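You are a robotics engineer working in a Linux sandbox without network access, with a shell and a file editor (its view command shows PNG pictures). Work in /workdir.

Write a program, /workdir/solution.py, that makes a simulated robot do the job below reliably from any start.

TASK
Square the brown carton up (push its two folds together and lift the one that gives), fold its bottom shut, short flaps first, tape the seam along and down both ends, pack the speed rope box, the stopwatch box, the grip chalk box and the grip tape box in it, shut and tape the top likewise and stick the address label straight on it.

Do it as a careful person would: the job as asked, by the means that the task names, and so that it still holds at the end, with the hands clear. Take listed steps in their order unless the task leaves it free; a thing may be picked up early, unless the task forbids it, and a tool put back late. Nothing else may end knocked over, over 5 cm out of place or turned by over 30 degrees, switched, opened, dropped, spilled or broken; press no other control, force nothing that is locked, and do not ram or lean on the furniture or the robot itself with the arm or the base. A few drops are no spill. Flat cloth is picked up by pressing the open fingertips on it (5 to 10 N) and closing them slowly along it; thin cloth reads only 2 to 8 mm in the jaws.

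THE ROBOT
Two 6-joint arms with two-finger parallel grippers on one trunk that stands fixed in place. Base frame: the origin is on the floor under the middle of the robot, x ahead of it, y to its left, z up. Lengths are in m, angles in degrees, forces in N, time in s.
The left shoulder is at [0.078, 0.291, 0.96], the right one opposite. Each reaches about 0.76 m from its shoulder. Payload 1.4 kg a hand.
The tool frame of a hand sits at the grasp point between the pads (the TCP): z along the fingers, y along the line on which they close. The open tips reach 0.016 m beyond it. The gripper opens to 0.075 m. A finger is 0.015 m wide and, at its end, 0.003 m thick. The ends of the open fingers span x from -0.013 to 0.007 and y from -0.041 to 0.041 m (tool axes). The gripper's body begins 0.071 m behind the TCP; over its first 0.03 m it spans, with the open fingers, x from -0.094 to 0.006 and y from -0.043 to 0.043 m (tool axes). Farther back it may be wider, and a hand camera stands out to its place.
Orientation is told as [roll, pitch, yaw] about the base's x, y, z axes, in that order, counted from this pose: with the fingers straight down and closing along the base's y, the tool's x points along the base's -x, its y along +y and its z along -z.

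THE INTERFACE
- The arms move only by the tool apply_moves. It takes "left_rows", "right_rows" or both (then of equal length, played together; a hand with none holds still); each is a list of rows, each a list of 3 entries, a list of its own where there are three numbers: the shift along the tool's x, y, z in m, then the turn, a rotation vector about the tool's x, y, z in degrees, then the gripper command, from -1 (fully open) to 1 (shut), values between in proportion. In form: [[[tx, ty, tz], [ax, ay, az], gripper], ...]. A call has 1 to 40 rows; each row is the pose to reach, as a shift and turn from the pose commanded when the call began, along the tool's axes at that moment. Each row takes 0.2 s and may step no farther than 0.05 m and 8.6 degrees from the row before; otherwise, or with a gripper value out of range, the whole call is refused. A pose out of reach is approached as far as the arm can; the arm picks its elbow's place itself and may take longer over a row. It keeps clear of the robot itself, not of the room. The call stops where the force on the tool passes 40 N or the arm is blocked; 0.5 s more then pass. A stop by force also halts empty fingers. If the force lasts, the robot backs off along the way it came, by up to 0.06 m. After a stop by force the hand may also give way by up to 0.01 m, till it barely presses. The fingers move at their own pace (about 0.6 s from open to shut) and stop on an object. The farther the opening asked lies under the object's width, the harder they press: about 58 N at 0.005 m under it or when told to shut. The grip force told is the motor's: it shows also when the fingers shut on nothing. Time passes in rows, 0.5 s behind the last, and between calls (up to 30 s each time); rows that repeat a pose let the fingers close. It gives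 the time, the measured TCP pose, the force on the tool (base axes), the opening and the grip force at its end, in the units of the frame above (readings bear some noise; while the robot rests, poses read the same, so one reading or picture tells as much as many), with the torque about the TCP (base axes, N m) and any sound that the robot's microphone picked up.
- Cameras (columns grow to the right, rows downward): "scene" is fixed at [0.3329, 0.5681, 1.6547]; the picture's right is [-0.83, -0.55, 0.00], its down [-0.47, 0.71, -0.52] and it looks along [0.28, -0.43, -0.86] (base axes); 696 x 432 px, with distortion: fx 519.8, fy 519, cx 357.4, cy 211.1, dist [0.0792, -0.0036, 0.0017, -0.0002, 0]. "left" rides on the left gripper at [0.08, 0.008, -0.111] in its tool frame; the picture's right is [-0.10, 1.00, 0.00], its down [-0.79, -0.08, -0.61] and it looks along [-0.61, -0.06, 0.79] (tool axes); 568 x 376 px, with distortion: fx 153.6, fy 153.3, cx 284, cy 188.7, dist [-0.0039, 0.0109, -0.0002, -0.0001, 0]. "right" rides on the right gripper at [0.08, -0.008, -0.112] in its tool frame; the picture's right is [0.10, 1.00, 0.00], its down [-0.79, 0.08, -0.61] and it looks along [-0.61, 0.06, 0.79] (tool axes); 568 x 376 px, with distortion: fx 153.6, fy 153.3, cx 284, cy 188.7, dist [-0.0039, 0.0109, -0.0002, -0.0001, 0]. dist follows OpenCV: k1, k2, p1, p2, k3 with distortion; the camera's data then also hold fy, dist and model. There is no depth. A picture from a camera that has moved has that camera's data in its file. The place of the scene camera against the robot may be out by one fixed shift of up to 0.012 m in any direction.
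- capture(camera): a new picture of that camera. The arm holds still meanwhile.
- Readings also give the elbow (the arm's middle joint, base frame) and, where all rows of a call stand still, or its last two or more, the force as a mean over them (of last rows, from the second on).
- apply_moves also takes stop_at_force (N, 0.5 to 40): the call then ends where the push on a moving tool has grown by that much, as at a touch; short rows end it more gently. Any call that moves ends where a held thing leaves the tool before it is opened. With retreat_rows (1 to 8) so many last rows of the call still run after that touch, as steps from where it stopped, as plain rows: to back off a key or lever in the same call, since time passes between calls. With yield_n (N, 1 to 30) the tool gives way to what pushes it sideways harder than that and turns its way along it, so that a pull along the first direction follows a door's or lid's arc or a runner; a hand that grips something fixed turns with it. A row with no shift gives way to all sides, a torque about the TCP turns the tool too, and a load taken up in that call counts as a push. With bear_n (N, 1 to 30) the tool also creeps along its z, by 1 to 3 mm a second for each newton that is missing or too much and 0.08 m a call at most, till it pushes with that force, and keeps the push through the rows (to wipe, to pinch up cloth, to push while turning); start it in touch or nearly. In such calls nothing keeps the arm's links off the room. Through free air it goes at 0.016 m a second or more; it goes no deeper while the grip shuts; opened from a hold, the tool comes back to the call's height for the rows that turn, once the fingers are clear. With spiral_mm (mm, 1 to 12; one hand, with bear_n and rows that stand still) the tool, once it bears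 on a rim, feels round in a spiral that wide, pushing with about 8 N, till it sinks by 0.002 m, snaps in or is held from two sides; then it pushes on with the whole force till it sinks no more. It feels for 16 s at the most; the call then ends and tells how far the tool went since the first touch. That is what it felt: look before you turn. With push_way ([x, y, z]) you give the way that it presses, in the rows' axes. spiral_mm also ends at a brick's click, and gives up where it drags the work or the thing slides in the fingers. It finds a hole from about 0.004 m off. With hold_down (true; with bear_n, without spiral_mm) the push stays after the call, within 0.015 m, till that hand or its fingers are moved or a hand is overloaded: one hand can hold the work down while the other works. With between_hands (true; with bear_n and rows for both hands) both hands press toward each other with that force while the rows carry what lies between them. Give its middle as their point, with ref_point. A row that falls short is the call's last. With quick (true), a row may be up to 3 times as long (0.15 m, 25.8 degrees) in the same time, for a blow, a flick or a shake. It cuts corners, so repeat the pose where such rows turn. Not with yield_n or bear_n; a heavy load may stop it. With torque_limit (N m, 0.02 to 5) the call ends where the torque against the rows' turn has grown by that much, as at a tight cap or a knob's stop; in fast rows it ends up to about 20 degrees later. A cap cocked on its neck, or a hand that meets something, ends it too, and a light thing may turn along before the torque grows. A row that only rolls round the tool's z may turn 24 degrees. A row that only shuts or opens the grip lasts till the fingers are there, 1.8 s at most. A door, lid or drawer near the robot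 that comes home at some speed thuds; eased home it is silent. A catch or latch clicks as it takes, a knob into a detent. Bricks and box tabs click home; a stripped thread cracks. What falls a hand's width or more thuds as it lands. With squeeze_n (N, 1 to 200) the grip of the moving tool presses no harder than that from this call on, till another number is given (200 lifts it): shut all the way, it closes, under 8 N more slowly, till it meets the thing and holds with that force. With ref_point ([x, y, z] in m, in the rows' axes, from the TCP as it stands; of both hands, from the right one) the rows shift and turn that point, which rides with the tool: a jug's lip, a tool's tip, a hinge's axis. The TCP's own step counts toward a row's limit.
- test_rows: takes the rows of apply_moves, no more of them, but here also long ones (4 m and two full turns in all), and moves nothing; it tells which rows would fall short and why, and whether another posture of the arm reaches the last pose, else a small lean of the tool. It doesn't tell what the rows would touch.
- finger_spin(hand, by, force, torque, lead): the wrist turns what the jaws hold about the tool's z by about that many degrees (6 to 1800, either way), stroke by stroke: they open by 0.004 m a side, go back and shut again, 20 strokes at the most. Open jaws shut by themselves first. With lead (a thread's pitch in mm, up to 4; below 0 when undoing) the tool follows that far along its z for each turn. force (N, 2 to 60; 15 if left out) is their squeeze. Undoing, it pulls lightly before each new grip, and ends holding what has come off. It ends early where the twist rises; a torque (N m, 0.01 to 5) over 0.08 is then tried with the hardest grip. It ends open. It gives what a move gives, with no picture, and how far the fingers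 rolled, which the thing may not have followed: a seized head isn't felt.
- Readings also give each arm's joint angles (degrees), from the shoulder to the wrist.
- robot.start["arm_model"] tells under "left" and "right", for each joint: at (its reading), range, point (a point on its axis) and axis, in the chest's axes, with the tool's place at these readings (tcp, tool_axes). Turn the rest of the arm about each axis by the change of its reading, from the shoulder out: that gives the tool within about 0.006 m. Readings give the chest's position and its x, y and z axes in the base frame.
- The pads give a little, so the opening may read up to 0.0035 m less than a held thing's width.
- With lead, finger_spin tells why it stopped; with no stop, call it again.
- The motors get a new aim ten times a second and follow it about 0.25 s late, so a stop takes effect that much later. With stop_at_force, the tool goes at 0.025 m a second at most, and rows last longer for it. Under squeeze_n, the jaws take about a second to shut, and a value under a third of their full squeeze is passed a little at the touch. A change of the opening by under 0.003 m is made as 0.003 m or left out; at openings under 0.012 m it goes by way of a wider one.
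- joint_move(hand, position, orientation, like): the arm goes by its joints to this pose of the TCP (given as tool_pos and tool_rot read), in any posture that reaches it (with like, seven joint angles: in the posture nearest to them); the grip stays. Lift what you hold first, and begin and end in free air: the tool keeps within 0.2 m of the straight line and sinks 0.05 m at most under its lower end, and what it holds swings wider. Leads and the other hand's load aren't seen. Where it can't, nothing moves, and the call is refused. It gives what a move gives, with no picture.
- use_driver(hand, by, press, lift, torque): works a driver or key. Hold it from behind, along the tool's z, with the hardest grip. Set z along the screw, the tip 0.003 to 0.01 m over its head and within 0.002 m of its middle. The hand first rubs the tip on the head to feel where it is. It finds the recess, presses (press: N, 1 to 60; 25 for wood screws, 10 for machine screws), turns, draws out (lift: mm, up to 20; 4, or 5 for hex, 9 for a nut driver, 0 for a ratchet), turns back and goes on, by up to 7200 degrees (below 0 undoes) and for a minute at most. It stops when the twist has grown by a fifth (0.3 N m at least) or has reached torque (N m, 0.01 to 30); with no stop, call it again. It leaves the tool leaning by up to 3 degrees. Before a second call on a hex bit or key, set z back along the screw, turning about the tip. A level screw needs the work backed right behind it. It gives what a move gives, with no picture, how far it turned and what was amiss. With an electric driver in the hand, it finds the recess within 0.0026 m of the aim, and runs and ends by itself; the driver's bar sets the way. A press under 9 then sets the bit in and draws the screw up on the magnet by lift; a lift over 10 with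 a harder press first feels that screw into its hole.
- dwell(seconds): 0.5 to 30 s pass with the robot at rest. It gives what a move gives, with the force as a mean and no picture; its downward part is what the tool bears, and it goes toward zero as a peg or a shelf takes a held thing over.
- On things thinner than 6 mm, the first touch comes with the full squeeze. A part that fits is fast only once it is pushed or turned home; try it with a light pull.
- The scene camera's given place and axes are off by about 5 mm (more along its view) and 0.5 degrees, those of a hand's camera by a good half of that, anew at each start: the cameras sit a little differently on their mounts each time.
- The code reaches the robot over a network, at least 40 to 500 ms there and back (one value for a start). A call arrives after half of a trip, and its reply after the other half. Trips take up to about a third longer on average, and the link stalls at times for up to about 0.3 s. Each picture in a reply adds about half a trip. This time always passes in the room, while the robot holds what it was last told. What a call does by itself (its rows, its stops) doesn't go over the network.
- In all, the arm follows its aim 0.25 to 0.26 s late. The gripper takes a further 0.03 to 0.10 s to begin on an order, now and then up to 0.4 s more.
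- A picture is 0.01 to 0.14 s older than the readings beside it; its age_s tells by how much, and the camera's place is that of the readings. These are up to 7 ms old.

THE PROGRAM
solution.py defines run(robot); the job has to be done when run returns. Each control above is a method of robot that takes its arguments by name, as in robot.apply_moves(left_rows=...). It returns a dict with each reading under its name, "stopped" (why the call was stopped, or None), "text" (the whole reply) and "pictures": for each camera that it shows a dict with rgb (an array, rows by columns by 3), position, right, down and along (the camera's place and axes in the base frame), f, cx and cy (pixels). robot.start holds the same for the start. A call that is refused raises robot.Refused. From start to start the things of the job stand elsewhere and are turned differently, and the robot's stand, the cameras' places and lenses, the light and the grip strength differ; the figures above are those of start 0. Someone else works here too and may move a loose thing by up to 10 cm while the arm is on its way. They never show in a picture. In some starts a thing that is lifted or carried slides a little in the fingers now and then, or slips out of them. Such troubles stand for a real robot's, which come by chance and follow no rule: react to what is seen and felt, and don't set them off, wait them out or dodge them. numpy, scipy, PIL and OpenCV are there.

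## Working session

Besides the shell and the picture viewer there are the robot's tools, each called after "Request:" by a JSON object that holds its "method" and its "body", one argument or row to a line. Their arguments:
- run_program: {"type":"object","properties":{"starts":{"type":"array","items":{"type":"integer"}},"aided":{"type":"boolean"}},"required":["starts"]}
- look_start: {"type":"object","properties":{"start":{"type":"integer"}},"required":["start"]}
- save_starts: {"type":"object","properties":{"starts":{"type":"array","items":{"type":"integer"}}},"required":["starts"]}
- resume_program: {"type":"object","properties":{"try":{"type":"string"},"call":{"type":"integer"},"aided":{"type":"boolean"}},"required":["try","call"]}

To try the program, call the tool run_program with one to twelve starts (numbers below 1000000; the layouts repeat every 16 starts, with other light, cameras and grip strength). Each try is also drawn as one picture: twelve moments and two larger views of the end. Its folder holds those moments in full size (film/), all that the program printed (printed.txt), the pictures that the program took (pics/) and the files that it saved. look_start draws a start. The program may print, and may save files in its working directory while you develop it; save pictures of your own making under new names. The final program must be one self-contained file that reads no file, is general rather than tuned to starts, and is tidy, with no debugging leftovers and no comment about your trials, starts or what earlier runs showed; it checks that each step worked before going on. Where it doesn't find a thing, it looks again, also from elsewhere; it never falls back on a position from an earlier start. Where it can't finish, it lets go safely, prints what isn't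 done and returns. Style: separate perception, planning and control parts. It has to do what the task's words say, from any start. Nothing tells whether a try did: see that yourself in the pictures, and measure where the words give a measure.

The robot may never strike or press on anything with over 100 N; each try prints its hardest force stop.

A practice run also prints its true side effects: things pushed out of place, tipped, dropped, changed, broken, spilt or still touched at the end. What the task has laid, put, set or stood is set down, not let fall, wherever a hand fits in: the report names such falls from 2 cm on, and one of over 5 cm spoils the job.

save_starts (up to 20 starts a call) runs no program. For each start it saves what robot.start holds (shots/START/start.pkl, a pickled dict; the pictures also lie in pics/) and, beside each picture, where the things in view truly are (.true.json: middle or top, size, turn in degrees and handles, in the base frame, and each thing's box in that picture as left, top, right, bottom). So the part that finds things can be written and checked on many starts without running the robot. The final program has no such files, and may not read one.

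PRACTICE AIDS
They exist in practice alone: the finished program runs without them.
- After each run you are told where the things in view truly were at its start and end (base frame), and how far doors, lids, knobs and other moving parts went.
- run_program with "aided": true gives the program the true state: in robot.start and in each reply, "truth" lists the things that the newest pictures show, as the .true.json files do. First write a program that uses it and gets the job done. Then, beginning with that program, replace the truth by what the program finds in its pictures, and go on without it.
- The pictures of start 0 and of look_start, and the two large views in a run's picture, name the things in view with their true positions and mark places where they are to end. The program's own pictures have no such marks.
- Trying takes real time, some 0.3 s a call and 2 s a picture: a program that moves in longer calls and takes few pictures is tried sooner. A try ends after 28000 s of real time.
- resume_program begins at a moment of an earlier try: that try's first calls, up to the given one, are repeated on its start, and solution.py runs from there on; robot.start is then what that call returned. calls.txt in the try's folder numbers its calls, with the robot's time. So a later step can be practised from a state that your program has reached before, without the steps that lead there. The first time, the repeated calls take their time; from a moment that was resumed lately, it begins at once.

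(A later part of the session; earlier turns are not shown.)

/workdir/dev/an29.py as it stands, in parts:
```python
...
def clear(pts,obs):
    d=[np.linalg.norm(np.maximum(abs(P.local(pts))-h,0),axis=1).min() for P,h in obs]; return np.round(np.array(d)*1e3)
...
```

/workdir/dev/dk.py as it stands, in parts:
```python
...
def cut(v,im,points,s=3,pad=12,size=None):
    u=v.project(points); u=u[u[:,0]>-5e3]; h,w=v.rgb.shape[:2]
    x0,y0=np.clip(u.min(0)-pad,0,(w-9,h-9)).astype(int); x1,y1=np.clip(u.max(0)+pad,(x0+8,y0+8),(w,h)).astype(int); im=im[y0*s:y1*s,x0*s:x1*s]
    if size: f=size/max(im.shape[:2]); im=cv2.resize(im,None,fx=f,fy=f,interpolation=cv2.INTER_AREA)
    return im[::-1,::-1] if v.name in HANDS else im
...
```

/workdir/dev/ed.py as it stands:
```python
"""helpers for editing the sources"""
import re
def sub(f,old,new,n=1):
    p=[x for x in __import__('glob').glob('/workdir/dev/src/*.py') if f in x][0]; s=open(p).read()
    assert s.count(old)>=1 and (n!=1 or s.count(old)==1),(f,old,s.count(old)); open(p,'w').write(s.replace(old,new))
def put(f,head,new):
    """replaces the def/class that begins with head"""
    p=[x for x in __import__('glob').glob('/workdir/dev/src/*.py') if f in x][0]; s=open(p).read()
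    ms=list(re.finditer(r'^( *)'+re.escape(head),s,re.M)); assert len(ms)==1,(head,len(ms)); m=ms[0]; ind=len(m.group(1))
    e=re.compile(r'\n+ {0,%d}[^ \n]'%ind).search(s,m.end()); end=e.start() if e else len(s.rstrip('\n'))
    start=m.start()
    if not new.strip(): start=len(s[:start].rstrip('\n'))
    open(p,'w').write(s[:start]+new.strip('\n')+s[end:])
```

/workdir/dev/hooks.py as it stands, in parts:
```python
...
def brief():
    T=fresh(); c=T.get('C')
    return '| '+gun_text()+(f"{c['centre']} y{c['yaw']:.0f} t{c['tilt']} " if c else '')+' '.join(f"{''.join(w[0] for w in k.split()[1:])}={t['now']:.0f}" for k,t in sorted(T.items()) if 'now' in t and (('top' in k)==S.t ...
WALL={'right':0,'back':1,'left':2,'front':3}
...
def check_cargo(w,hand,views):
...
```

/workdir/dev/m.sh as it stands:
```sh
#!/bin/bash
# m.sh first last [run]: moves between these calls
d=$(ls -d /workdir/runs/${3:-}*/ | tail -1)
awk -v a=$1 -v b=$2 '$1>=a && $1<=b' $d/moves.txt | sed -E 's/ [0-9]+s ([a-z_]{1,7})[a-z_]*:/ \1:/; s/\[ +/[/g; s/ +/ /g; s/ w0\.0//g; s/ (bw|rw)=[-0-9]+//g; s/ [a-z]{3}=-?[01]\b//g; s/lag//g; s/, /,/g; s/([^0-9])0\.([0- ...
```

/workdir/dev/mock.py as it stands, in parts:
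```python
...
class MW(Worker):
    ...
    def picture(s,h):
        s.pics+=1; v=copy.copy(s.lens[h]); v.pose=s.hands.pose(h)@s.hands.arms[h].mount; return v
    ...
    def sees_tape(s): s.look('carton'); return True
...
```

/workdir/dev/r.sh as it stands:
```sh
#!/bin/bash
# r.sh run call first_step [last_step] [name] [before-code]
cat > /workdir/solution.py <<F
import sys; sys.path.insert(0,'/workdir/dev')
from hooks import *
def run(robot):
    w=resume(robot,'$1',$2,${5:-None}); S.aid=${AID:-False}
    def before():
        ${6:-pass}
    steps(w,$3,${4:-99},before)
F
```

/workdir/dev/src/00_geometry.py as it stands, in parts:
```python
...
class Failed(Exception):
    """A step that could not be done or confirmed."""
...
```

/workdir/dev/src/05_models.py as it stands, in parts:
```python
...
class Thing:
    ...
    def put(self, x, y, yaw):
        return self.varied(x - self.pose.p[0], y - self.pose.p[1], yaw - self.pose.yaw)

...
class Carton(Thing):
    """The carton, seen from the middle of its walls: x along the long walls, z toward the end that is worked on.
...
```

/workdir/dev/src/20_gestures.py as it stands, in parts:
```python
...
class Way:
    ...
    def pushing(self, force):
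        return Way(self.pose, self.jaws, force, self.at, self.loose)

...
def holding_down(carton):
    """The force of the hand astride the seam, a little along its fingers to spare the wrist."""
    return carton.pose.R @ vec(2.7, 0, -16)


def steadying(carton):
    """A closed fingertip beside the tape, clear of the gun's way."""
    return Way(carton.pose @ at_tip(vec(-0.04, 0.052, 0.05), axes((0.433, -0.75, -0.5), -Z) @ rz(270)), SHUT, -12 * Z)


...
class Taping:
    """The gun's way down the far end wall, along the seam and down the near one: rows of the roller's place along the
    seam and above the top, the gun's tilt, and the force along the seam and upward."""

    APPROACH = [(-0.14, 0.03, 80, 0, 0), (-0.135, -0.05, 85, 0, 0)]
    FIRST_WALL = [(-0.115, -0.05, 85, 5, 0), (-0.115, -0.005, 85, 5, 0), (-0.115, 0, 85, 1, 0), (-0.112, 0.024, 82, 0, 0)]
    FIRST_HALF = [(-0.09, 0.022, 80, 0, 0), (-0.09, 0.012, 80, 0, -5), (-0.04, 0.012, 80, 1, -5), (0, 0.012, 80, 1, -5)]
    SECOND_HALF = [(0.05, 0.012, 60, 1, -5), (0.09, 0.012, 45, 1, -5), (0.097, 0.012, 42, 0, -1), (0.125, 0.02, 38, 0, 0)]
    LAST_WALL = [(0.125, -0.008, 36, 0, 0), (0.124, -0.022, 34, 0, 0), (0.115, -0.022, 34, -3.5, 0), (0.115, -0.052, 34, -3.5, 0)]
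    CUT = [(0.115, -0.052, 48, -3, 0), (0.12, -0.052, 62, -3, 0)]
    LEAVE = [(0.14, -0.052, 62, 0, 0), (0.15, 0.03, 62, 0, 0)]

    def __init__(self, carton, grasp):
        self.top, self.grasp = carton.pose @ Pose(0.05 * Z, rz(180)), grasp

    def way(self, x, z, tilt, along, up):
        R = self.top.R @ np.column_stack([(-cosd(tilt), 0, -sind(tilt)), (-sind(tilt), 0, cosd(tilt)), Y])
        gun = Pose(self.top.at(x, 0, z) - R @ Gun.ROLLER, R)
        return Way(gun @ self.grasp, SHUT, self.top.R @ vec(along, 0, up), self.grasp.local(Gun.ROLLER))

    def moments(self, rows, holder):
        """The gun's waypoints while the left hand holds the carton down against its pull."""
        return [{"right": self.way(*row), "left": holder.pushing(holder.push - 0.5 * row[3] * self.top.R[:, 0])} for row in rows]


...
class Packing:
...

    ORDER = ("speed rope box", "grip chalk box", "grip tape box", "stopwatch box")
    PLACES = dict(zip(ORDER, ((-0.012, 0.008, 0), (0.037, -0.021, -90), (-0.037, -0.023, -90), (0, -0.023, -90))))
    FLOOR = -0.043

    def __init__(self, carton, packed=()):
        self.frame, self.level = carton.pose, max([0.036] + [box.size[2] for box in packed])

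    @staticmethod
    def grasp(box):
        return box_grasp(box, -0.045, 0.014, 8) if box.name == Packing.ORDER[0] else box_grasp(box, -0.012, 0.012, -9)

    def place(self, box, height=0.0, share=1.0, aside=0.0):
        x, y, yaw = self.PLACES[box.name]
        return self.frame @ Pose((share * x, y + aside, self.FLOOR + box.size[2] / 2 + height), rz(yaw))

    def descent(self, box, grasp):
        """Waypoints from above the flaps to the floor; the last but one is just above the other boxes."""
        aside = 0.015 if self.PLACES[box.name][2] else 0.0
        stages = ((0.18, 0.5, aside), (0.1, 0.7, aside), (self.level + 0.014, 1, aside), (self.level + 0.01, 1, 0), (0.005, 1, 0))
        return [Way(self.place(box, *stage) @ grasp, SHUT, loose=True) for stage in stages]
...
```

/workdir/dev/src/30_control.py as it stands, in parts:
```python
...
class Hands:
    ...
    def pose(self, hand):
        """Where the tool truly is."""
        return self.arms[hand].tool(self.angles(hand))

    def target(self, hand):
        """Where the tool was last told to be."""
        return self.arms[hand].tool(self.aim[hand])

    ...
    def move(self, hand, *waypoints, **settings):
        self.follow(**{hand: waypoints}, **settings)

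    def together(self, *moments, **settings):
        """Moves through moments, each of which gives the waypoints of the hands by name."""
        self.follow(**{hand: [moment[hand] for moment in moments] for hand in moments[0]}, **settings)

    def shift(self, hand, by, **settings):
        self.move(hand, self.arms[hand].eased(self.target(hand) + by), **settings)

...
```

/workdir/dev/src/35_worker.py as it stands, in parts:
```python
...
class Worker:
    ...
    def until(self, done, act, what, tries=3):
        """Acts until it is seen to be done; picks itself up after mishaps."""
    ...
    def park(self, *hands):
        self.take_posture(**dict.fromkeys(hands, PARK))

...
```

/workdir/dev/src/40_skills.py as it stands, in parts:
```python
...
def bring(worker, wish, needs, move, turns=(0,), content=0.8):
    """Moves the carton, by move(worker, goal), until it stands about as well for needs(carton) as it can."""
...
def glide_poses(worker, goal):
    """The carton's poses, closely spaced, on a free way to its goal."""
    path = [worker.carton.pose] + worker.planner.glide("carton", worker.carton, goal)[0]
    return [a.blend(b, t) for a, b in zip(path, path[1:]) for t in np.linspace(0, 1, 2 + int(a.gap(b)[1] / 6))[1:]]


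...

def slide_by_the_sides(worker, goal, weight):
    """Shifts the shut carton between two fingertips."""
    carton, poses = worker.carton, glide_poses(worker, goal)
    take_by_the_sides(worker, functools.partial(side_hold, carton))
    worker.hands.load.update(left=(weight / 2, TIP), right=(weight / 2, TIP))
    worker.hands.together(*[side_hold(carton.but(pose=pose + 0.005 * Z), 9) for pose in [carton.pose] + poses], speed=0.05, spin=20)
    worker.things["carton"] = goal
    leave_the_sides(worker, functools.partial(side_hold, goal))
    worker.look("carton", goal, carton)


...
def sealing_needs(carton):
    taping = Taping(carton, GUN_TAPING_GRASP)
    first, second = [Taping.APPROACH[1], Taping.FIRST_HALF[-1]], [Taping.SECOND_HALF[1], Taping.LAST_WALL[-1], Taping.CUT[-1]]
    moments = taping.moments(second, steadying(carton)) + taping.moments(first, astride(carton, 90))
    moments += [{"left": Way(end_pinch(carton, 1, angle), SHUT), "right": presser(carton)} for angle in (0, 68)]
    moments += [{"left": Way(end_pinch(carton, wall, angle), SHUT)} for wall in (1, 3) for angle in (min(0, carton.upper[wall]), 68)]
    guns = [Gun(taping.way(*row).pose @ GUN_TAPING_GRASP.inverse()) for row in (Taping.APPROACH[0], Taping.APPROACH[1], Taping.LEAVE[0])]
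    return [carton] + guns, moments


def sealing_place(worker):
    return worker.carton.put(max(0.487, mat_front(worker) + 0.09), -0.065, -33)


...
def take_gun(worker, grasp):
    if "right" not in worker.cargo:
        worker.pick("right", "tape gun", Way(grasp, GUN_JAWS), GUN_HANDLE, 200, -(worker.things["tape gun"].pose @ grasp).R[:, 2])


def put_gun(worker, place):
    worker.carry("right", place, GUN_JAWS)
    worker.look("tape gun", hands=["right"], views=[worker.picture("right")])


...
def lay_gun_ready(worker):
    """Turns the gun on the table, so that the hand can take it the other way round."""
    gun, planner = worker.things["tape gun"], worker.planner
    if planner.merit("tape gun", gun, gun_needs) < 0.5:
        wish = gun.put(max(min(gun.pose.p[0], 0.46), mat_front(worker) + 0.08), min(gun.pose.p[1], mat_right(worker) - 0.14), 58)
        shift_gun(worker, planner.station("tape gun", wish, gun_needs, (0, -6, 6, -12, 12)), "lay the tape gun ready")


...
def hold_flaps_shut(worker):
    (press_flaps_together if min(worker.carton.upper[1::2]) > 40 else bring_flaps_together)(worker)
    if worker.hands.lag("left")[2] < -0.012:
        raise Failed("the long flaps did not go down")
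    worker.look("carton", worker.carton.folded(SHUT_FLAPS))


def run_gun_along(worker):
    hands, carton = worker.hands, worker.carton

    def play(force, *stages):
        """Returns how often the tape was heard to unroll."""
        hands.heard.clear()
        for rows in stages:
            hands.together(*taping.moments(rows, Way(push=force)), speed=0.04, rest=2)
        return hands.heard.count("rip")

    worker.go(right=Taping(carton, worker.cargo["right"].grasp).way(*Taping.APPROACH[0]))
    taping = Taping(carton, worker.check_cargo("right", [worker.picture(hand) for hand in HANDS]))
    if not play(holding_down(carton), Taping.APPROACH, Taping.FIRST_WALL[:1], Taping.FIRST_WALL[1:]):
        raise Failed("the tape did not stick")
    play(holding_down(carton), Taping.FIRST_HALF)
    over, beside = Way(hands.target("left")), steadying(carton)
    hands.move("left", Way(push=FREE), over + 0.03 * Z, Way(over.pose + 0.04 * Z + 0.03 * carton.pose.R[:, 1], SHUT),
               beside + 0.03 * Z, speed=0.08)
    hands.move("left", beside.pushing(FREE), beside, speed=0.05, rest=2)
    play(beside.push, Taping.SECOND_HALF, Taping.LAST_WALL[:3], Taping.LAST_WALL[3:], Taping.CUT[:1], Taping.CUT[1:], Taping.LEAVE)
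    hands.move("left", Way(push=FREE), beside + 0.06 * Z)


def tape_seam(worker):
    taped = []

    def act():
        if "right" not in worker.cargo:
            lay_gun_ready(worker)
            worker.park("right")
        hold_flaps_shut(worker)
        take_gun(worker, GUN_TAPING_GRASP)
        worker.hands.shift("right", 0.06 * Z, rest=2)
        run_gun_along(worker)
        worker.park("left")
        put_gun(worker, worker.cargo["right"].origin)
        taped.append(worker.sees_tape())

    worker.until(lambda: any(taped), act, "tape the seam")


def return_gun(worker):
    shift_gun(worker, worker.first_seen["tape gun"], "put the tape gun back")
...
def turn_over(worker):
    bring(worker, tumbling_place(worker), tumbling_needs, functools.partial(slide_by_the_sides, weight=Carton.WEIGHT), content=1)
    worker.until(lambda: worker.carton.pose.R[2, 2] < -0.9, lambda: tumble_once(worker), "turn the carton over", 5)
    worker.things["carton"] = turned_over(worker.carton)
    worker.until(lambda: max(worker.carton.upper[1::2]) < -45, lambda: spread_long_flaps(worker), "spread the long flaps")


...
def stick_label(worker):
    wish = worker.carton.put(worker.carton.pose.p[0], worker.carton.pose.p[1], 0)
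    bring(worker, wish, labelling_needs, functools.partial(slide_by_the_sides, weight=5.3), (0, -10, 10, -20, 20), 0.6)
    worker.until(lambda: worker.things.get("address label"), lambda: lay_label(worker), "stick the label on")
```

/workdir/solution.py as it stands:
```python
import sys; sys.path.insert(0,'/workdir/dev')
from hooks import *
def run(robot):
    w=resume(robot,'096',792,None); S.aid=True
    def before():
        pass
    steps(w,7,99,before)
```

View /workdir/runs/099_start3/film.png

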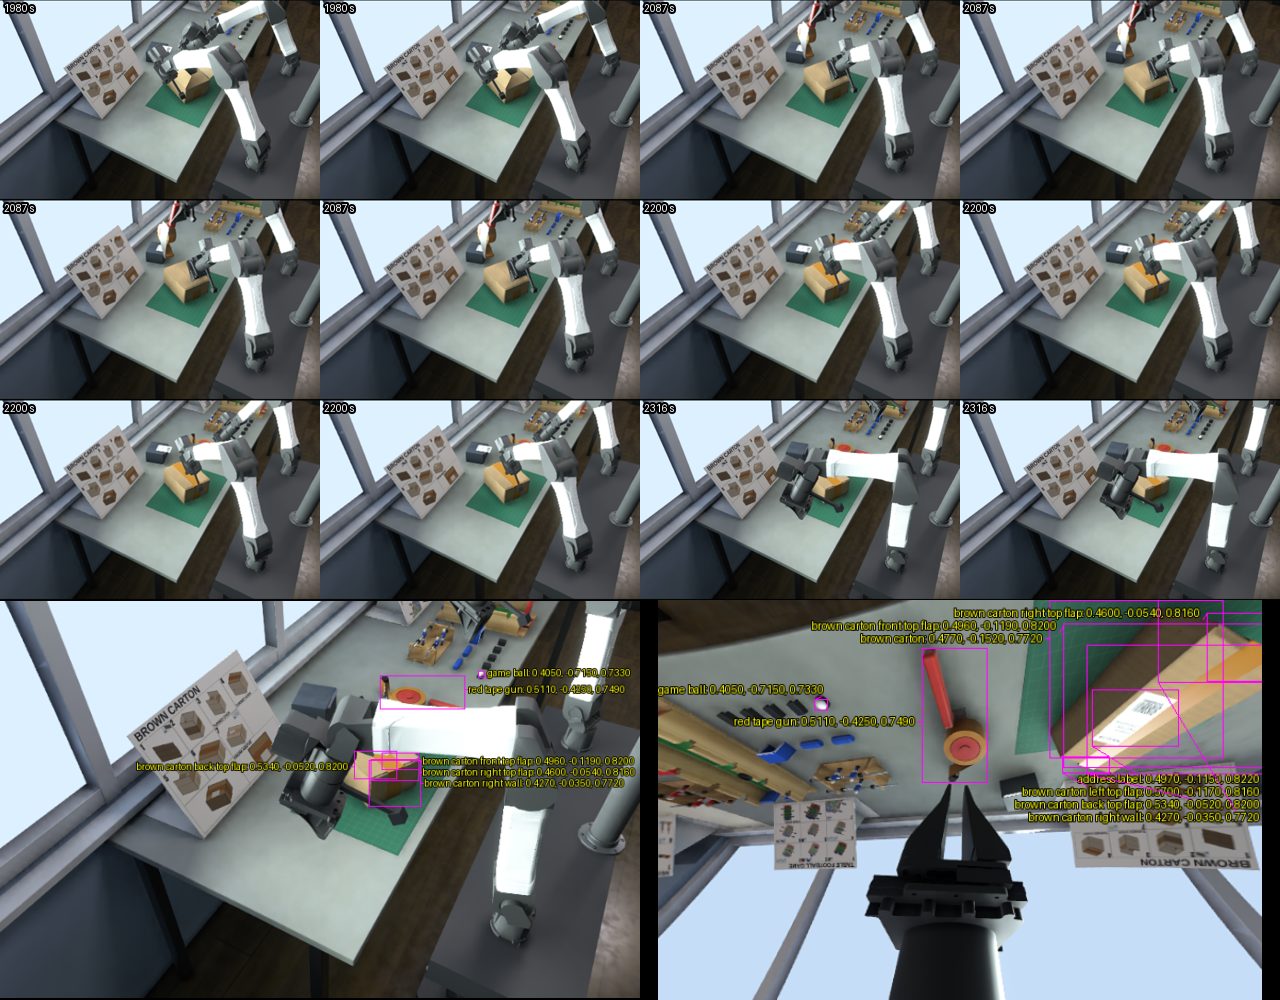

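```bash
cd /workdir; dev/m.sh 822 840 099; dev/m.sh 318 336 092; cat dev/t.py; ls runs/099*/pics | grep png | tr '\n' ' '
```

```text
822 act:514 r [0 -2 2] F[0 -1 1] w21.9 | gun[1 0 0] r-0 t0 [.477,-.152,.772] y150 t90 btf=90 ftf=90 rtf=90
823 run_gun:492 r [27 80 -23] F[-3 -1 4] w21.9 | gun[2 0 1] r4 t91 [.477,-.152,.772] y150 t90 btf=90 ftf=90 rtf=90
824 run_gun:492 r [-3 -2 0] F[-1 -1 0] w21.9 | gun[0 0 0] r4 t95 [.477,-.152,.772] y150 t90 btf=90 ftf=90 rtf=90
827 play:489 l [5 1 1] F[4 -2 -17] w46.8 r [-4 1 -1] F[-1 0 -1] w21.9 | gun[-1 0 -3] r4 t91 [.477,-.152,.772] y150 t90 btf=90 ftf=90 rtf=90
828 play:489 l [5 2 0] F[6 -3 -17] w46.8 r [-1 0 -3] F[-10 1 -3] w21.9 | gun[2 0 1] r4 t91 [.477,-.152,.772] y150 t90 btf=90 ftf=90 rtf=90
829 play:489 l [7 2 1] F[4 -2 -17] w46.8 r [-4 0 -2] F[0 0 -1] w21.9 | gun[2 0 0] r5 t91 [.477,-.152,.772] y150 t90 btf=90 ftf=90 rtf=90
830 play:489 l [5 3 1] F[4 -2 -17] w46.8 r [1 -3 -1] F[-3 -1 -4] w21.9 | gun[3 0 0] r4 t90 [.477,-.152,.772] y150 t90 btf=90 ftf=90 rtf=90
831 run_gun:498 l [-1 1 3] F[0 0 0] | gun[2 0 0] r4 t90 [.477,-.152,.772] y150 t90 btf=90 ftf=90 rtf=90
832 run_gun:500 l [2 -1 0] F[0 0 -12] | gun[2 0 1] r4 t90 [.477,-.152,.772] y150 t90 btf=90 ftf=90 rtf=90
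833 play:489 l [2 -1 -1] F[0 0 -12] r [-1 0 -3] F[-1 -1 0] w21.9 | gun[1 0 -1] r4 t92 [.477,-.152,.772] y150 t90 btf=90 ftf=90 rtf=90
834 play:489 l [4 1 0] F[-1 1 -12] r [0 -1 -1] F[3 -2 1] w21.9 | gun[0 0 -1] r4 t91 [.477,-.152,.772] y150 t90 btf=90 ftf=90 rtf=90
835 play:489 l [4 2 -1] F[-1 1 -12] r [0 -3 -8] F[3 -2 0] w21.9 | gun[1 0 0] r4 t92 [.477,-.152,.772] y150 t90 btf=90 ftf=90 rtf=90
836 play:489 l [3 1 -1] F[-1 1 -12] r [0 1 2] F[2 -2 2] w21.9 | gun[0 0 -1] r4 t90 [.477,-.152,.772] y150 t90 btf=90 ftf=90 rtf=90
837 play:489 l [3 1 -1] F[-1 1 -13] r [1 1 0] F[6 0 0] w21.9 | gun[0 0 -2] r4 t90 [.477,-.152,.772] y150 t90 btf=90 ftf=90 rtf=90
838 play:489 l [2 0 -1] F[0 0 -13] r [2 2 5] F[1 1 0] w21.9 | gun[1 0 -1] r4 t89 [.477,-.152,.772] y150 t90 btf=90 ftf=90 rtf=90
839 run_gun:502 l [2 -1 4] F[0 0 -1] | gun[1 0 -1] r4 t89 [.477,-.152,.772] y150 t90 btf=90 ftf=90 rtf=90
840 act:516 l [0 -1 -1] F[0 0 -1] | gun[0 0 -1] r5 t89 [.477,-.152,.772] y150 t90 btf=90 ftf=90 rtf=90
318 run_gun:432 r [-3 -4 -1] F[-2 -2 0] w21.9 | gun[-4 0 0] r0 t91 [.434,-.141,.846] y-32 t90 bbf=90 fbf=90 lbf=90 lw=90
320 play:430 l [12 -2 2] F[2 -1 -18] w48.6 r [-4 0 -2] F[0 0 -1] w21.9 | gun[-4 0 -2] r1 t91 [.434,-.141,.846] y-32 t90 bbf=90 fbf=90 lbf=90 lw=90
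321 play:430 l [10 -2 1] F[4 -2 -18] w48.6 r [1 -2 -5] F[-10 1 -3] w21.9 | gun[0 0 0] r0 t91 [.434,-.141,.846] y-32 t90 bbf=90 fbf=90 lbf=90 lw=90
322 play:430 l [12 -2 1] F[3 -1 -19] w48.6 r [-5 -1 -7] F[-1 0 -1] w21.9 | gun[-2 0 -1] r0 t92 [.434,-.14,.846] y-32 t90 bbf=90 fbf=90 lbf=90 lw=90
323 play:430 l [10 -2 1] F[3 -1 -18] w48.6 r [0 -2 -1] F[-2 0 -5] w21.9 | gun[-1 0 0] r1 t91 [.434,-.14,.846] y-32 t90 bbf=90 fbf=90 lbf=90 lw=90
324 run_gun:437 l [1 0 4] F[0 1 1] | gun[0 0 0] r0 t91 [.434,-.14,.846] y-32 t90 bbf=90 fbf=90 lbf=90 lw=90
325 run_gun:439 l [3 0 0] F[1 0 -12] | gun[-1 0 0] r1 t91 [.434,-.14,.846] y-32 t90 bbf=90 fbf=90 lbf=90 lw=90
326 play:430 l [2 0 0] F[0 0 -12] r [0 -2 -5] F[0 0 -1] w21.9 | gun[-1 0 -1] r0 t92 [.434,-.14,.846] y-32 t90 bbf=90 fbf=90 lbf=90 lw=90
327 play:430 l [3 0 -1] F[-1 1 -12] r [1 -1 -4] F[5 -1 0] w21.9 | gun[-3 0 0] r0 t91 [.434,-.14,.846] y-32 t90 bbf=90 fbf=90 lbf=90 lw=90
328 play:430 l [3 1 -1] F[-1 1 -12] r [0 -2 -8] F[4 -2 -1] w21.9 | gun[-2 0 0] r-0 t92 [.434,-.14,.846] y-32 t90 bbf=90 fbf=90 lbf=90 lw=90
329 play:430 l [3 1 -1] F[-1 1 -13] r [0 1 1] F[3 -2 1] w21.9 | gun[-3 0 -1] r1 t91 [.434,-.14,.846] y-32 t90 bbf=90 fbf=90 lbf=90 lw=90
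330 play:430 l [3 1 -1] F[-1 1 -13] r [1 1 -2] F[6 0 0] w21.9 | gun[-4 0 -1] r1 t91 [.434,-.14,.846] y-32 t90 bbf=90 fbf=90 lbf=90 lw=90
331 play:430 l [3 0 -1] F[0 0 -13] r [2 2 3] F[1 1 0] w21.9 | gun[-3 0 -1] r1 t90 [.434,-.14,.846] y-32 t90 bbf=90 fbf=90 lbf=90 lw=90
332 run_gun:442 l [2 -1 1] F[0 0 -1] | gun[-3 0 -1] r1 t90 [.434,-.14,.846] y-32 t90 bbf=90 fbf=90 lbf=90 lw=90
333 805s ? l [2 -1 -1] F[0 0 0] | gun[-4 0 -1] r1 t90 [.434,-.14,.846] y-32 t90 bbf=90 fbf=90 lbf=90 lw=90
334 put_gun:384 r [2 2 5] F[1 1 0] w21.9 | gun[-4 0 -1] r1 t90 [.434,-.14,.846] y-32 t90 bbf=90 fbf=90 lbf=90 lw=90
335 put_gun:384 r [2 2 3] F[1 1 -1] w21.9 | gun[5 0 1] r-0 t1 [.434,-.14,.846] y-32 t90 fbf=90
336 put_gun:384 r [2 2 3] F[1 1 -1] w21.9 | gun[5 0 0] r-1 t1 [.434,-.14,.846] y-32 t90 fbf=90
#!/usr/bin/env python3
"""tile pictures of the newest (or given) run: t.py [-r run] [-s scale] [-c cols] [-x l,t,r,b] filter..."""
import sys,glob,argparse; sys.path.insert(0,'/workdir/dev')
from kit import *
a=argparse.ArgumentParser(); a.add_argument('-r'); a.add_argument('-s',type=float,default=1); a.add_argument('-c',type=int,default=2); a.add_argument('-x'); a.add_argument('-n',type=int,default=1); a.add_argument('-N',type=int,default=9999); a.add_argument('-o',default='a'); a.add_argument('f',nargs='*'); a=a.parse_args()
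run=sorted(glob.glob('/workdir/runs/'+(a.r+'_*' if a.r else '*')))[-1]
fs=[f for f in sorted(glob.glob(run+'/pics/*.png')) if (not a.f or any(x in os.path.basename(f) for x in a.f)) and a.n<=int(os.path.basename(f).split('_')[0])<=a.N]
print(run,len(fs)); tile(fs,f'/workdir/v/{a.o}.png',a.c,a.s,list(map(int,a.x.split(','))) if a.x else None,flip=True)
871_right.png 890_left.png 891_right.png 894_right.png 905_left.png 906_right.png 927_right.png 929_left.png 931_right.png 933_right.png 945_right.png 947_right.png 955_left.png 956_right.png 974_left.png 977_right.png 
```

```bash
cd /workdir; export OMP_NUM_THREADS=1; python dev/t.py -r 099 -n 929 -N 977 -c 3 -s 1 929 931 955 956 974 977
```

```text
/workdir/runs/099_start3 6
```

View /workdir/v/a.png

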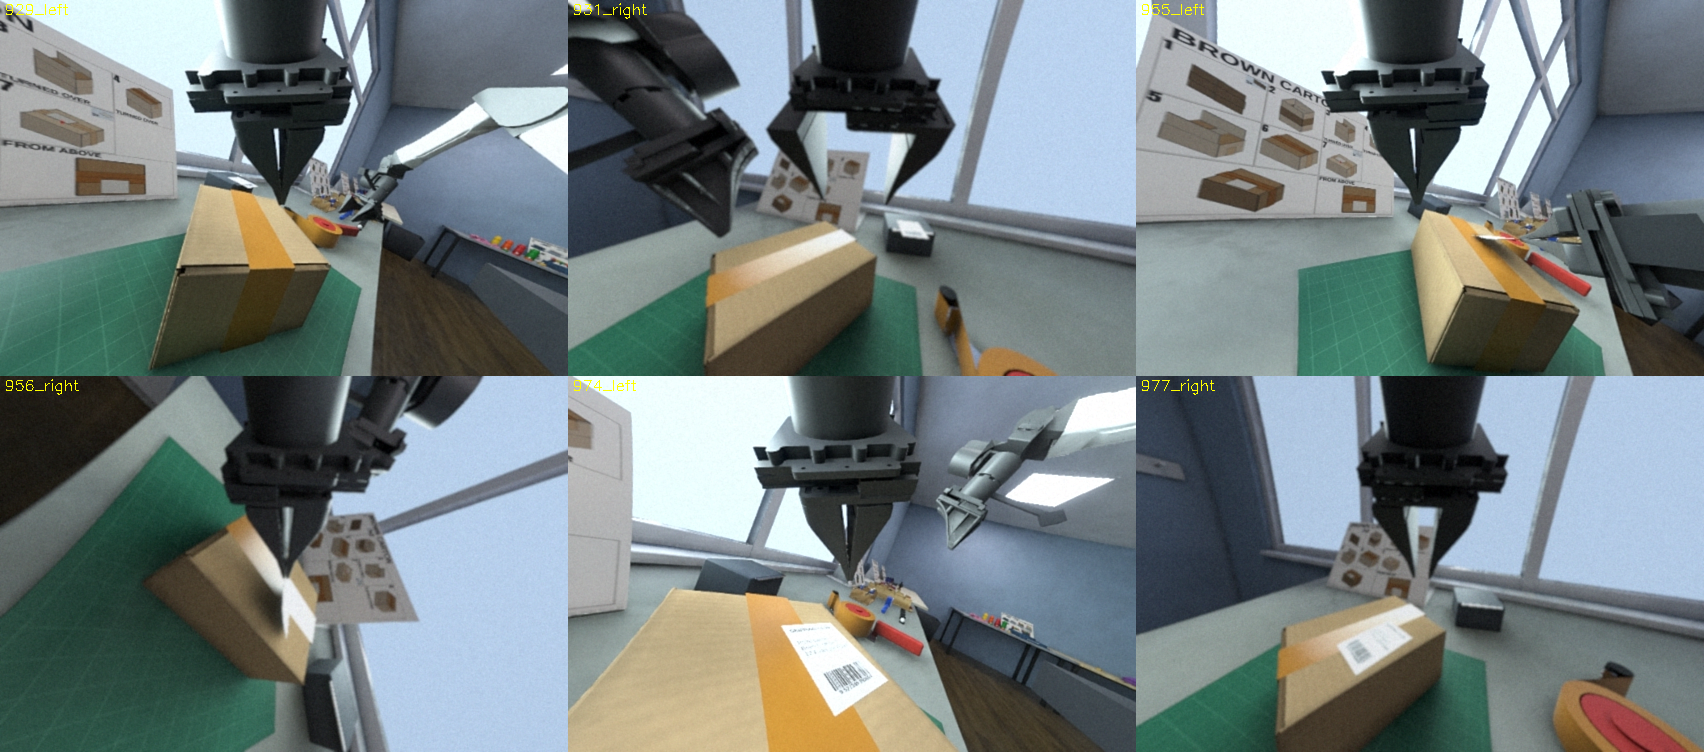

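```bash
cd /workdir/dev; cat > e1.py <<'E'
from ed import *
sub('20','CUT = [(0.115, -0.052, 48, -3, 0), (0.12, -0.052, 62, -3, 0)]','CUT = [(0.115, -0.052, 42, -3, 0), (0.115, -0.052, 48, -3, 0), (0.117, -0.052, 55, -3, 0), (0.12, -0.052, 62, -3, 0)]')
put('20','LEAVE = [','''    def leaving(self, tilt):
        return [(0.14, -0.052, tilt, 0, 0), (0.15, 0.03, 62, 0, 0)]
''')
sub('20','''-3, 0)]
    def leaving(self, tilt):
        return [(0.14, -0.052, tilt, 0, 0), (0.15, 0.03, 62, 0, 0)]
''','''-3, 0)]
''')
sub('20','''    def moments(self, rows, holder):''','''    @staticmethod
    def leaving(tilt):
        return [(0.14, -0.052, tilt, 0, 0), (0.15, 0.03, 62, 0, 0)]

    def moments(self, rows, holder):''')
sub('40','Taping.LEAVE[0]','Taping.leaving(62)[0]')
put('40','def run_gun_along','''def run_gun_along(worker):
    """The tape rips as it unrolls, about once in 27 mm, and snaps when it is cut. Returns whether it was laid in one piece."""
    hands, carton = worker.hands, worker.carton

    def play(force, *stages):
        hands.heard.clear()
        for rows in stages:
            hands.together(*taping.moments(rows, Way(push=force)), speed=0.04, rest=2)
        return [sound for sound in hands.heard if sound in ("rip", "snap")]

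    worker.go(right=Taping(carton, worker.cargo["right"].grasp).way(*Taping.APPROACH[0]))
    taping = Taping(carton, worker.check_cargo("right", [worker.picture(hand) for hand in HANDS]))
    if play(holding_down(carton), Taping.APPROACH, Taping.FIRST_WALL[:1], Taping.FIRST_WALL[1:])[-1:] != ["rip"]:
        raise Failed("the tape did not stick")
    sounds = play(holding_down(carton), Taping.FIRST_HALF)
    over, beside = Way(hands.target("left")), steadying(carton)
    hands.move("left", Way(push=FREE), over + 0.03 * Z, Way(over.pose + 0.04 * Z + 0.03 * carton.pose.R[:, 1], SHUT),
               beside + 0.03 * Z, speed=0.08)
    hands.move("left", beside.pushing(FREE), beside, speed=0.05, rest=2)
    sounds += play(beside.push, Taping.SECOND_HALF, Taping.LAST_WALL[:3], Taping.LAST_WALL[3:])
    for row in Taping.CUT:
        if "snap" in play(beside.push, [row]):
            break
    play(beside.push, Taping.leaving(row[2]))
    hands.move("left", Way(push=FREE), beside + 0.06 * Z)
    return sounds[:8] == ["rip"] * 8
''')
put('40','def tape_seam','''def tape_seam(worker):
    taped = []

    def act():
        if "right" in worker.cargo:
            put_gun(worker, worker.cargo["right"].origin)
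        bring(worker, sealing_place(worker), sealing_needs, slide_by_the_sides, (0, -5, 5, -10, 10), -0.4)
        lay_gun_ready(worker)
        worker.park("right")
        hold_flaps_shut(worker)
        take_gun(worker, GUN_TAPING_GRASP)
        worker.hands.shift("right", 0.06 * Z, rest=2)
        in_one_piece = run_gun_along(worker)
        worker.park("left")
        put_gun(worker, worker.cargo["right"].origin)
        taped.append(worker.sees_tape() and in_one_piece)

    worker.until(lambda: any(taped), act, "tape the seam")
''')
sub('40','''def slide_by_the_sides(worker, goal, weight):
    """Shifts the shut carton between two fingertips."""
    carton, poses = worker.carton, glide_poses(worker, goal)
''','''def slide_by_the_sides(worker, goal):
    """Shifts the shut carton between two fingertips."""
    carton, poses = worker.carton, glide_poses(worker, goal)
    weight = carton.WEIGHT + sum(box.WEIGHT for box in worker.packed.values())
''')
sub('40','functools.partial(slide_by_the_sides, weight=Carton.WEIGHT)','slide_by_the_sides')
sub('40','functools.partial(slide_by_the_sides, weight=5.3)','slide_by_the_sides')
E
python e1.py; sed -i "s/    return '| '+gun_text()+/    l=T.get('address label'); l=f\"label{l['centre']} y{l['yaw']} t{l['tilt']} \" if l and S.top and S.w and ('address label' in S.w.things or 'label' in str(inspect.stack(0)[4:9])) else ''\n    return '| '+l+gun_text()+/" hooks.py; cat src/05_models.py; cat mock.py
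```

```text
# =====================================================================================
# Models: the shapes of the things, and of the robot among them
# =====================================================================================

TABLE, MAT = 0.72, 0.722
MAT_SIZE = vec(0.30, 0.42, 0.002)
CORNERS = np.array([(x, y, z) for x in (-1, 1) for y in (-1, 1) for z in (-1, 1)], float)
EDGES = np.array([(a, b) for b in range(8) for a in range(b) if abs(CORNERS[a] - CORNERS[b]).sum() == 2])


class Block:
    """A cuboid of one material."""

    def __init__(self, pose, size, material=None):
        self.pose, self.half, self.material = pose, np.asarray(size, float) / 2, material

    def corners(self):
        return self.pose.at(CORNERS * self.half)

    def lines(self):
        return self.corners()[EDGES]

    def inner_points(self, step):
        counts = np.maximum(1, np.round(2 * self.half / step)).astype(int)
        grid = np.meshgrid(*[(2 * np.arange(n) + 1) / n - 1 for n in counts])
        return self.pose.at(np.stack(grid, -1).reshape(-1, 3) * self.half)


class Disc(Block):
    """A cylinder about its z axis."""

    RIM = np.array([(cosd(a), sind(a), 1) for a in range(0, 361, 20)])

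    def lines(self):
        rim = self.pose.at(self.RIM * self.half)
        return np.stack([rim[:-1], rim[1:]], 1)

    def inner_points(self, step):
        points = super().inner_points(step)
        return points[np.linalg.norm(self.pose.local(points)[:, :2], axis=1) < self.half[0]]


class Blocks:
    """Many blocks, arranged for measuring distances and casting rays."""

    def __init__(self, blocks):
        self.R = np.array([b.pose.R for b in blocks]).reshape(-1, 3, 3)
        self.p = np.array([b.pose.p for b in blocks]).reshape(-1, 1, 3)
        self.half = np.array([b.half for b in blocks]).reshape(-1, 1, 3)
        self.round = np.array([isinstance(b, Disc) for b in blocks], bool)

    def distances(self, points):
        """From each block (rows) to each point (columns); negative inside."""
        local = (points - self.p) @ self.R
        local[self.round, :, 0] = np.linalg.norm(local[self.round, :, :2], axis=-1)
        local[self.round, :, 1] = 0
        beyond = abs(local) - self.half
        return np.linalg.norm(np.maximum(beyond, 0), axis=-1) + np.minimum(beyond.max(-1), 0)

    def hits(self, origin, rays):
        """How far along each unit ray (columns) each block (rows) begins."""
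        o, d = (origin - self.p) @ self.R, rays @ self.R + 1e-12
        near, far = (-np.sign(d) * self.half - o) / d, (np.sign(d) * self.half - o) / d
        for k in np.flatnonzero(self.round):
            a, b = (d[k, :, :2] ** 2).sum(1), d[k, :, :2] @ o[k, 0, :2]
            square = b * b - a * ((o[k, 0, :2] ** 2).sum() - self.half[k, 0, 0] ** 2)
            root = np.sign(square) * np.sqrt(abs(square))
            near[k, :, :2], far[k, :, :2] = ((-b - root) / a)[:, None], ((-b + root) / a)[:, None]
        near, far = near.max(-1), far.min(-1)
        return np.where((near < far) & (near > 0), near, np.inf)


class Thing:
    """Something with a pose; its blocks follow from that."""

    SUPPORT = 0.3  # the share of its edges that pictures must show for it to count as found

    def __init__(self, pose):
        self.pose = pose

    def but(self, **changes):
        other = copy.copy(self)
        other.__dict__.update(changes)
        return other

    def varied(self, x, y, yaw):
        return self.but(pose=Pose(self.pose.p + (x, y, 0), rz(yaw) @ self.pose.R))

    def put(self, x, y, yaw):
        return self.varied(x - self.pose.p[0], y - self.pose.p[1], yaw - self.pose.yaw)

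    def other_forms(self):
        """How else it may be found lying."""
        return []

    def hull(self):
        """Blocks that cover all of it."""
        return self.blocks()

    def marks(self):
        """Blocks whose colours it shows from every side."""
        return self.blocks()

    def corners(self):
        return np.vstack([block.corners() for block in self.blocks()])

    def footing(self):
        """The points that have to stand over the table."""
        return self.pose.p[None]


class Mat(Thing):
    SUPPORT = 0.2

    def blocks(self):
        return [Block(self.pose, MAT_SIZE, "mat")]


class Box(Thing):
    """One of the goods. Its size is given as it lies: length, width, height."""

    KINDS = {"speed rope box": ("orange", vec(0.15, 0.048, 0.036)), "grip chalk box": ("green", vec(0.07, 0.052, 0.036)),
             "grip tape box": ("purple", vec(0.09, 0.046, 0.034)), "stopwatch box": ("blue", vec(0.085, 0.056, 0.028))}
    CENTRE_OF_MASS, WEIGHT = FREE, 1.1

    def __init__(self, name, pose):
        super().__init__(pose)
        self.name = name
        self.colour, self.size = self.KINDS[name]

    def other_forms(self):
        return [self.but(size=self.size[[0, 2, 1]], pose=self.pose + (self.size[1] - self.size[2]) / 2 * Z)]

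    def on_the_mat(self):
        return self.pose.p[2] - self.size[2] / 2 > MAT - 0.001

    def blocks(self):
        return [Block(self.pose, self.size, self.colour)]


class Gun(Thing):
    """The tape gun: x from the handle toward the roller, z along the axis of its roll."""

    HEIGHT = TABLE + 0.029
    ROLLER, CENTRE_OF_MASS, WEIGHT = vec(0.141, -0.05, 0), vec(0.02, 0, -0.005), 4.5
    PARTS = [(Block, (-0.087, -0.0177, -0.001), (0.127, 0.02, 0.028), "red"),
             (Disc, (0.0365, 0.01, -0.001), (0.108, 0.108, 0.048), "tape"),
             (Disc, (0.0365, 0.01, 0.0), (0.07, 0.07, 0.048), "red"),
             (Disc, (0.141, -0.05, -0.003), (0.024, 0.024, 0.05), "dark")]

    def blocks(self):
        return [kind(self.pose @ Pose(place), size, material) for kind, place, size, material in self.PARTS]

    def hull(self):
        return self.blocks() + [Block(self.pose @ Pose((0.1, -0.02, -0.003), rz(-35)), (0.09, 0.05, 0.052))]


class Label(Thing):
    """The address label: x along its long side."""

    SIZE = vec(0.085, 0.06, 0.0004)

    def blocks(self):
        return [Block(self.pose, self.SIZE, "white")]


class Feeder(Thing):
    """The label feeder with its label: x points away from the side on which the label stands out."""

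    SIZE, SUPPORT = vec(0.107, 0.117, 0.073), 0.18

    def label(self):
        return Label(self.pose @ Pose((-0.045, 0, self.SIZE[2] / 2 + 0.001)))

    def blocks(self):
        return [Block(self.pose, self.SIZE, "dark")] + self.label().blocks()

    def marks(self):
        return [Block(self.pose @ Pose((-0.05, 0, -0.012)), (0.004, 0.115, 0.048), "dark")] + self.label().blocks()


class Placard(Thing):
    """The leaning sheet with the instructions, seen from the middle of its foot. It is known by its brown drawings."""

    DRAWINGS = [(0.153, 0.22), (0.05, 0.228), (-0.052, 0.23), (-0.152, 0.23), (0.153, 0.138), (0.053, 0.14), (-0.05, 0.13),
                (0.11, 0.052), (-0.1, 0.046)]

    def blocks(self):
        return [Block(self.pose @ Pose(FREE, ry(30)) @ Pose((0, y, z)), (0.002, 0.05, 0.05), "drawing") for y, z in self.DRAWINGS]

    def hull(self):
        return [Block(self.pose @ Pose(FREE, ry(30)) @ Pose((0.01, 0, 0.152)), (0.03, 0.43, 0.31))]


class Carton(Thing):
    """The carton, seen from the middle of its walls: x along the long walls, z toward the end that is worked on.

    Walls and flaps count 0 (+x, short), 1 (+y, long), 2 (-x, short), 3 (-y, long). `shear` is the angle between the
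    walls (90: square); a flap's angle is 0 in line with its wall and 90 when shut."""

    LENGTH, WIDTH, FLAP, BOARD = 0.202, 0.152, 0.075, 0.0037
    HINGE = (0.044, 0.048, 0.044, 0.048)
    WEIGHT = 0.9

    def __init__(self, pose, shear=90.0, upper=(0, 0, 0, 0), lower=(0, 0, 0, 0)):
        super().__init__(pose)
        self.shear, self.upper, self.lower = shear, tuple(upper), tuple(lower)

    @classmethod
    def lying(cls, x, y, yaw, shear):
        """The carton on its long wall, with the flaps of the bottom toward its frame's -y."""
        return cls(Pose((x, y, MAT + 0.002 + cls.WIDTH / 2 * sind(shear)), rz(yaw) @ rx(90)), shear)

    def hinge(self, wall):
        """The frame of an upper flap's hinge: x along it, y inward, z up the wall."""
        across = vec(cosd(self.shear), sind(self.shear), 0)
        middle = [X * self.LENGTH, across * self.WIDTH, -X * self.LENGTH, -across * self.WIDTH][wall] / 2
        return self.pose @ Pose(middle + Z * self.HINGE[wall], rz([self.shear, 180, 180 + self.shear, 0][wall]))

    def sheared(self, shear, wall):
        """With another shear, and this wall where it is."""
        other = self.but(shear=shear)
        return other.but(pose=self.pose + (self.hinge(wall).p - other.hinge(wall).p))

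    def folded(self, angles):
        """With the upper flaps that are named by their walls at these angles."""
        return self.but(upper=tuple(angles.get(wall, angle) for wall, angle in enumerate(self.upper)))

    @property
    def heading(self):
        """The yaw of its long walls, unless it lies on one of them."""
        return atand(-self.pose.R[0, 1], self.pose.R[1, 1])

    def stands(self):
        return self.pose.R[2, 2] > 0.9

    def loose_flaps(self):
        """The ranges in which the upper flaps may be found."""
        return dict.fromkeys(range(4), (-70, 90)) if self.stands() else {}

    def likely_upsets(self):
        """Itself, and how it may lie after a mishap."""
        if abs(self.pose.R[2, 1]) > 0.9:
            return [self] + [self.sheared(shear, 3) for shear in (3.4, 25, 40, 55, 70, 82)]
        return [self]

    def footing(self):
        return np.vstack([wall.corners() for wall in self.blocks()[:4]])

    def span(self, wall):
        return self.LENGTH if wall % 2 else self.WIDTH

    def flap(self, wall, angle, end=1):
        turned = Pose(Z * self.HINGE[wall] * (end - 1), ry(90 - 90 * end) @ rx(-angle))
        return Block(self.hinge(wall) @ turned @ Pose(Z * self.FLAP / 2), (self.span(wall) - 0.008, self.BOARD, self.FLAP), "card")

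    def blocks(self):
        walls = [Block(self.hinge(k) @ Pose(-Z * self.HINGE[k]), (self.span(k), self.BOARD, 2 * self.HINGE[k]), "card")
                 for k in range(4)]
        return (walls + [self.flap(k, angle) for k, angle in enumerate(self.upper)]
                + [self.flap(k, angle, -1) for k, angle in enumerate(self.lower)])


TRUNK = Block(Pose((0, 0, 0.75)), (0.2, 0.53, 0.16))
FINGER_BALLS = np.array([(0, 0.001, 0.012, 0.005), (-0.004, 0.003, 0.0, 0.009), (-0.01, 0.005, -0.018, 0.013),
                         (-0.008, 0.009, -0.04, 0.014), (-0.03, 0.009, -0.04, 0.014), (-0.01, 0.013, -0.062, 0.015),
                         (-0.052, 0.013, -0.062, 0.015)])
BODY_BALLS = np.array([(x, y, -0.087, 0.018) for x in (-0.08, -0.044, -0.01) for y in (-0.043, -0.014, 0.014, 0.043)]
                      + [(0.085, y, -0.122, 0.026) for y in (-0.008, 0.008)]
                      + [(-0.044, 0, -0.125, 0.034), (-0.08, 0, -0.165, 0.032), (0.035, 0, -0.125, 0.015)])


def placed(balls, pose):
    """Balls are rows of x, y, z and radius."""
    return np.column_stack([pose.at(balls[:, :3]), balls[:, 3]])


def arm_balls(arm, angles, opening):
    """Balls that cover the fingers, the hand, the forearm and (the last five) the upper arm."""
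    (shoulder, elbow, wrist, cuff), tool = arm.chain(angles)
    finger, steps = FINGER_BALLS + (0, opening / 2, 0, 0), np.linspace(0, 1, 6)[:, None]
    links = np.vstack([cuff, (cuff + wrist) / 2, wrist + steps * (elbow - wrist), elbow + steps[1:] * (shoulder - elbow)])
    return np.vstack([placed(np.vstack([finger, finger * (1, -1, 1, 1), BODY_BALLS]), tool),
                      np.column_stack([links, [0.042] * 8 + [0.05] * 5])])


def thing_balls(thing):
    """Balls that about cover a thing."""
    rows = []
    for block in thing.hull():
        radius = max(block.half.min(), 0.012)
        points = block.inner_points(1.5 * radius)
        rows.append(np.column_stack([points, np.full(len(points), radius if block.half.min() > 0.005 else 0.005)]))
    return np.vstack(rows)
"""dry run of the job on a kinematic stand-in for each layout: catches crashes, unreachable poses and near misses"""
import sys,io,contextlib,traceback; sys.path.insert(0,'/workdir/dev')
from dk import *
class Robot:
    class Refused(Exception): pass
    start=pickle.load(open('/workdir/shots/9/start.pkl','rb'))
def caller():
    f=sys._getframe(2)
    while f and not f.f_code.co_filename.endswith('40_skills.py'): f=f.f_back
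    return f'{f.f_code.co_name}:{f.f_lineno}' if f else '?'
class MH(Hands):
    def angles(s,h): return s.aim.get(h,HOME)
    def opening(s,h): return max(s.jaws[h],s.width[h])
    def grip(s,h,squeeze):
        f=sys._getframe(1).f_locals; s.jaws[h]=0; s.width[h]=f.get('width',0.0003 if squeeze==15 else 0.003); return s.width[h]
    def play(s,tracks,rest=1,**o):
        w=s.w; who=caller(); s.calls+=1; s.rows+=len(list(tracks.values())[0])+rest
        ob={n:Blocks(t.hull()) for n,t in w.things.items() if t and n not in('mat','carton','address label')}; tb=w.planner.table()
        for row in zip(*tracks.values()):
            for h,(q,j,wr) in zip(tracks,row):
                s.aim[h],s.jaws[h],s.push[h]=q,j,wr
                if j>0: s.width[h]=0
            L=w.limbs(); B={h:L[h].balls() for h in HANDS}
            s.note(who,'apart',apart(*B.values())*1e3,0)
            for h in tracks:
                s.note(who,'margin '+h[0],s.arms[h].margin(s.aim[h]),1)
                s.note(who,'table '+h[0],clearance(B[h][-31:],tb)*1e3,5)
                for n,b in ob.items(): s.note(who,n.replace(' box','')+' '+h[0],clearance(B[h] if h not in w.cargo else B[h][-45:],b)*1e3,-3 if any(x in who for x in('ferry','put_in','take_','put_gun','drag_box','shove','part_')) else 3)
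    def note(s,who,what,v,lim):
        if v<lim: s.bad[who,what]=min(v,s.bad.get((who,what),99))
class MW(Worker):
    def __init__(s,k):
        super().__init__(Robot); V,arms,T,W,G=pickle.load(open(f'/workdir/dev/cal/sw{k}.pkl','rb')); o=things(T)
        H=s.hands; H.__class__=MH; H.arms.update(arms); H.w=s; H.width=dict.fromkeys(HANDS,0); H.bad={}; H.calls=H.rows=0; s.pics=0
        for n in Box.KINDS: W[n]=o[n].but(pose=G@o[n].pose)
        s.things.update(W); s.first_seen=dict(W); s.log=[]
        for v in V: s.lens[v.name]=copy.copy(v); s.lens[v.name].clear_to=np.where(v.hidden,0,9).astype(np.float32)
        for h in HANDS: H.aim[h]=PARK
    def picture(s,h):
        s.pics+=1; v=copy.copy(s.lens[h]); v.pose=s.hands.pose(h)@s.hands.arms[h].mount; return v
    def identify(s,name,guesses,*a): return guesses[0]
    def check_cargo(s,h,views): return s.cargo[h].grasp
    def sees_tape(s): s.look('carton'); return True
    def recover(s): raise RuntimeError('recover')
_station=Planner.station; _routes=Planner.routes; _holds=Planner.box_holds; LOG=[]
def station(s,name,wish,needs,*a,**k):
    r=_station(s,name,wish,needs,*a,**k); m=s.merit(name,r,needs)
    if name=='carton' or m<0.7 or V: LOG.append(f"{caller().split(':')[0][:5]}/{getattr(needs,'__name__','crea')[:4]} {name.split()[-2] if name!='carton' else ''}({r.pose.p[0]:.2f},{r.pose.p[1]:.2f},{r.pose.yaw:.0f}) {m:.1f}")
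    return r
def routes(s,l,g):
    p,sl=_routes(s,l,g)
    if sl<-0.008: LOG.append(f'[slack {caller()} {sl*1e3:.0f}]')
    return p,sl
Planner.station=station; Planner.routes=routes
V='-v' in sys.argv
if __name__=='__main__':
  for k in eval(sys.argv[1]):
    w=MW(k); t=time.time(); LOG.clear()
    try:
        for what,step in STEPS[1:]: step(w)
        w.finish(); r='ok'
    except BaseException as e:
        c=e.__context__ or e; tb=traceback.extract_tb(c.__traceback__); r='FAIL '+repr(c)+' '+' < '.join(f'{x.name}:{x.lineno}' for x in tb[::-1][:7])
    print(f'== {k} {r} calls {w.hands.calls} rows {w.hands.rows} pics {w.pics} {time.time()-t:.0f}s'); print('  ',' '.join(LOG))
    print('  ','; '.join(f'{a} {b} {v:.0f}' for (a,b),v in w.hands.bad.items()),flush=True)
```

```bash
cd /workdir/dev; export OMP_NUM_THREADS=1 OPENBLAS_NUM_THREADS=1; sed -i "s/        w=s.w; who=caller(); s.calls+=1;/        s.heard+=['rip']*3; w=s.w; who=caller(); s.calls+=1;/" mock.py; (python mock.py 'range(16)' > mock.out 2>&1 &) ; AID=True ./r.sh 099 864 9
```

```text
(no output)
```

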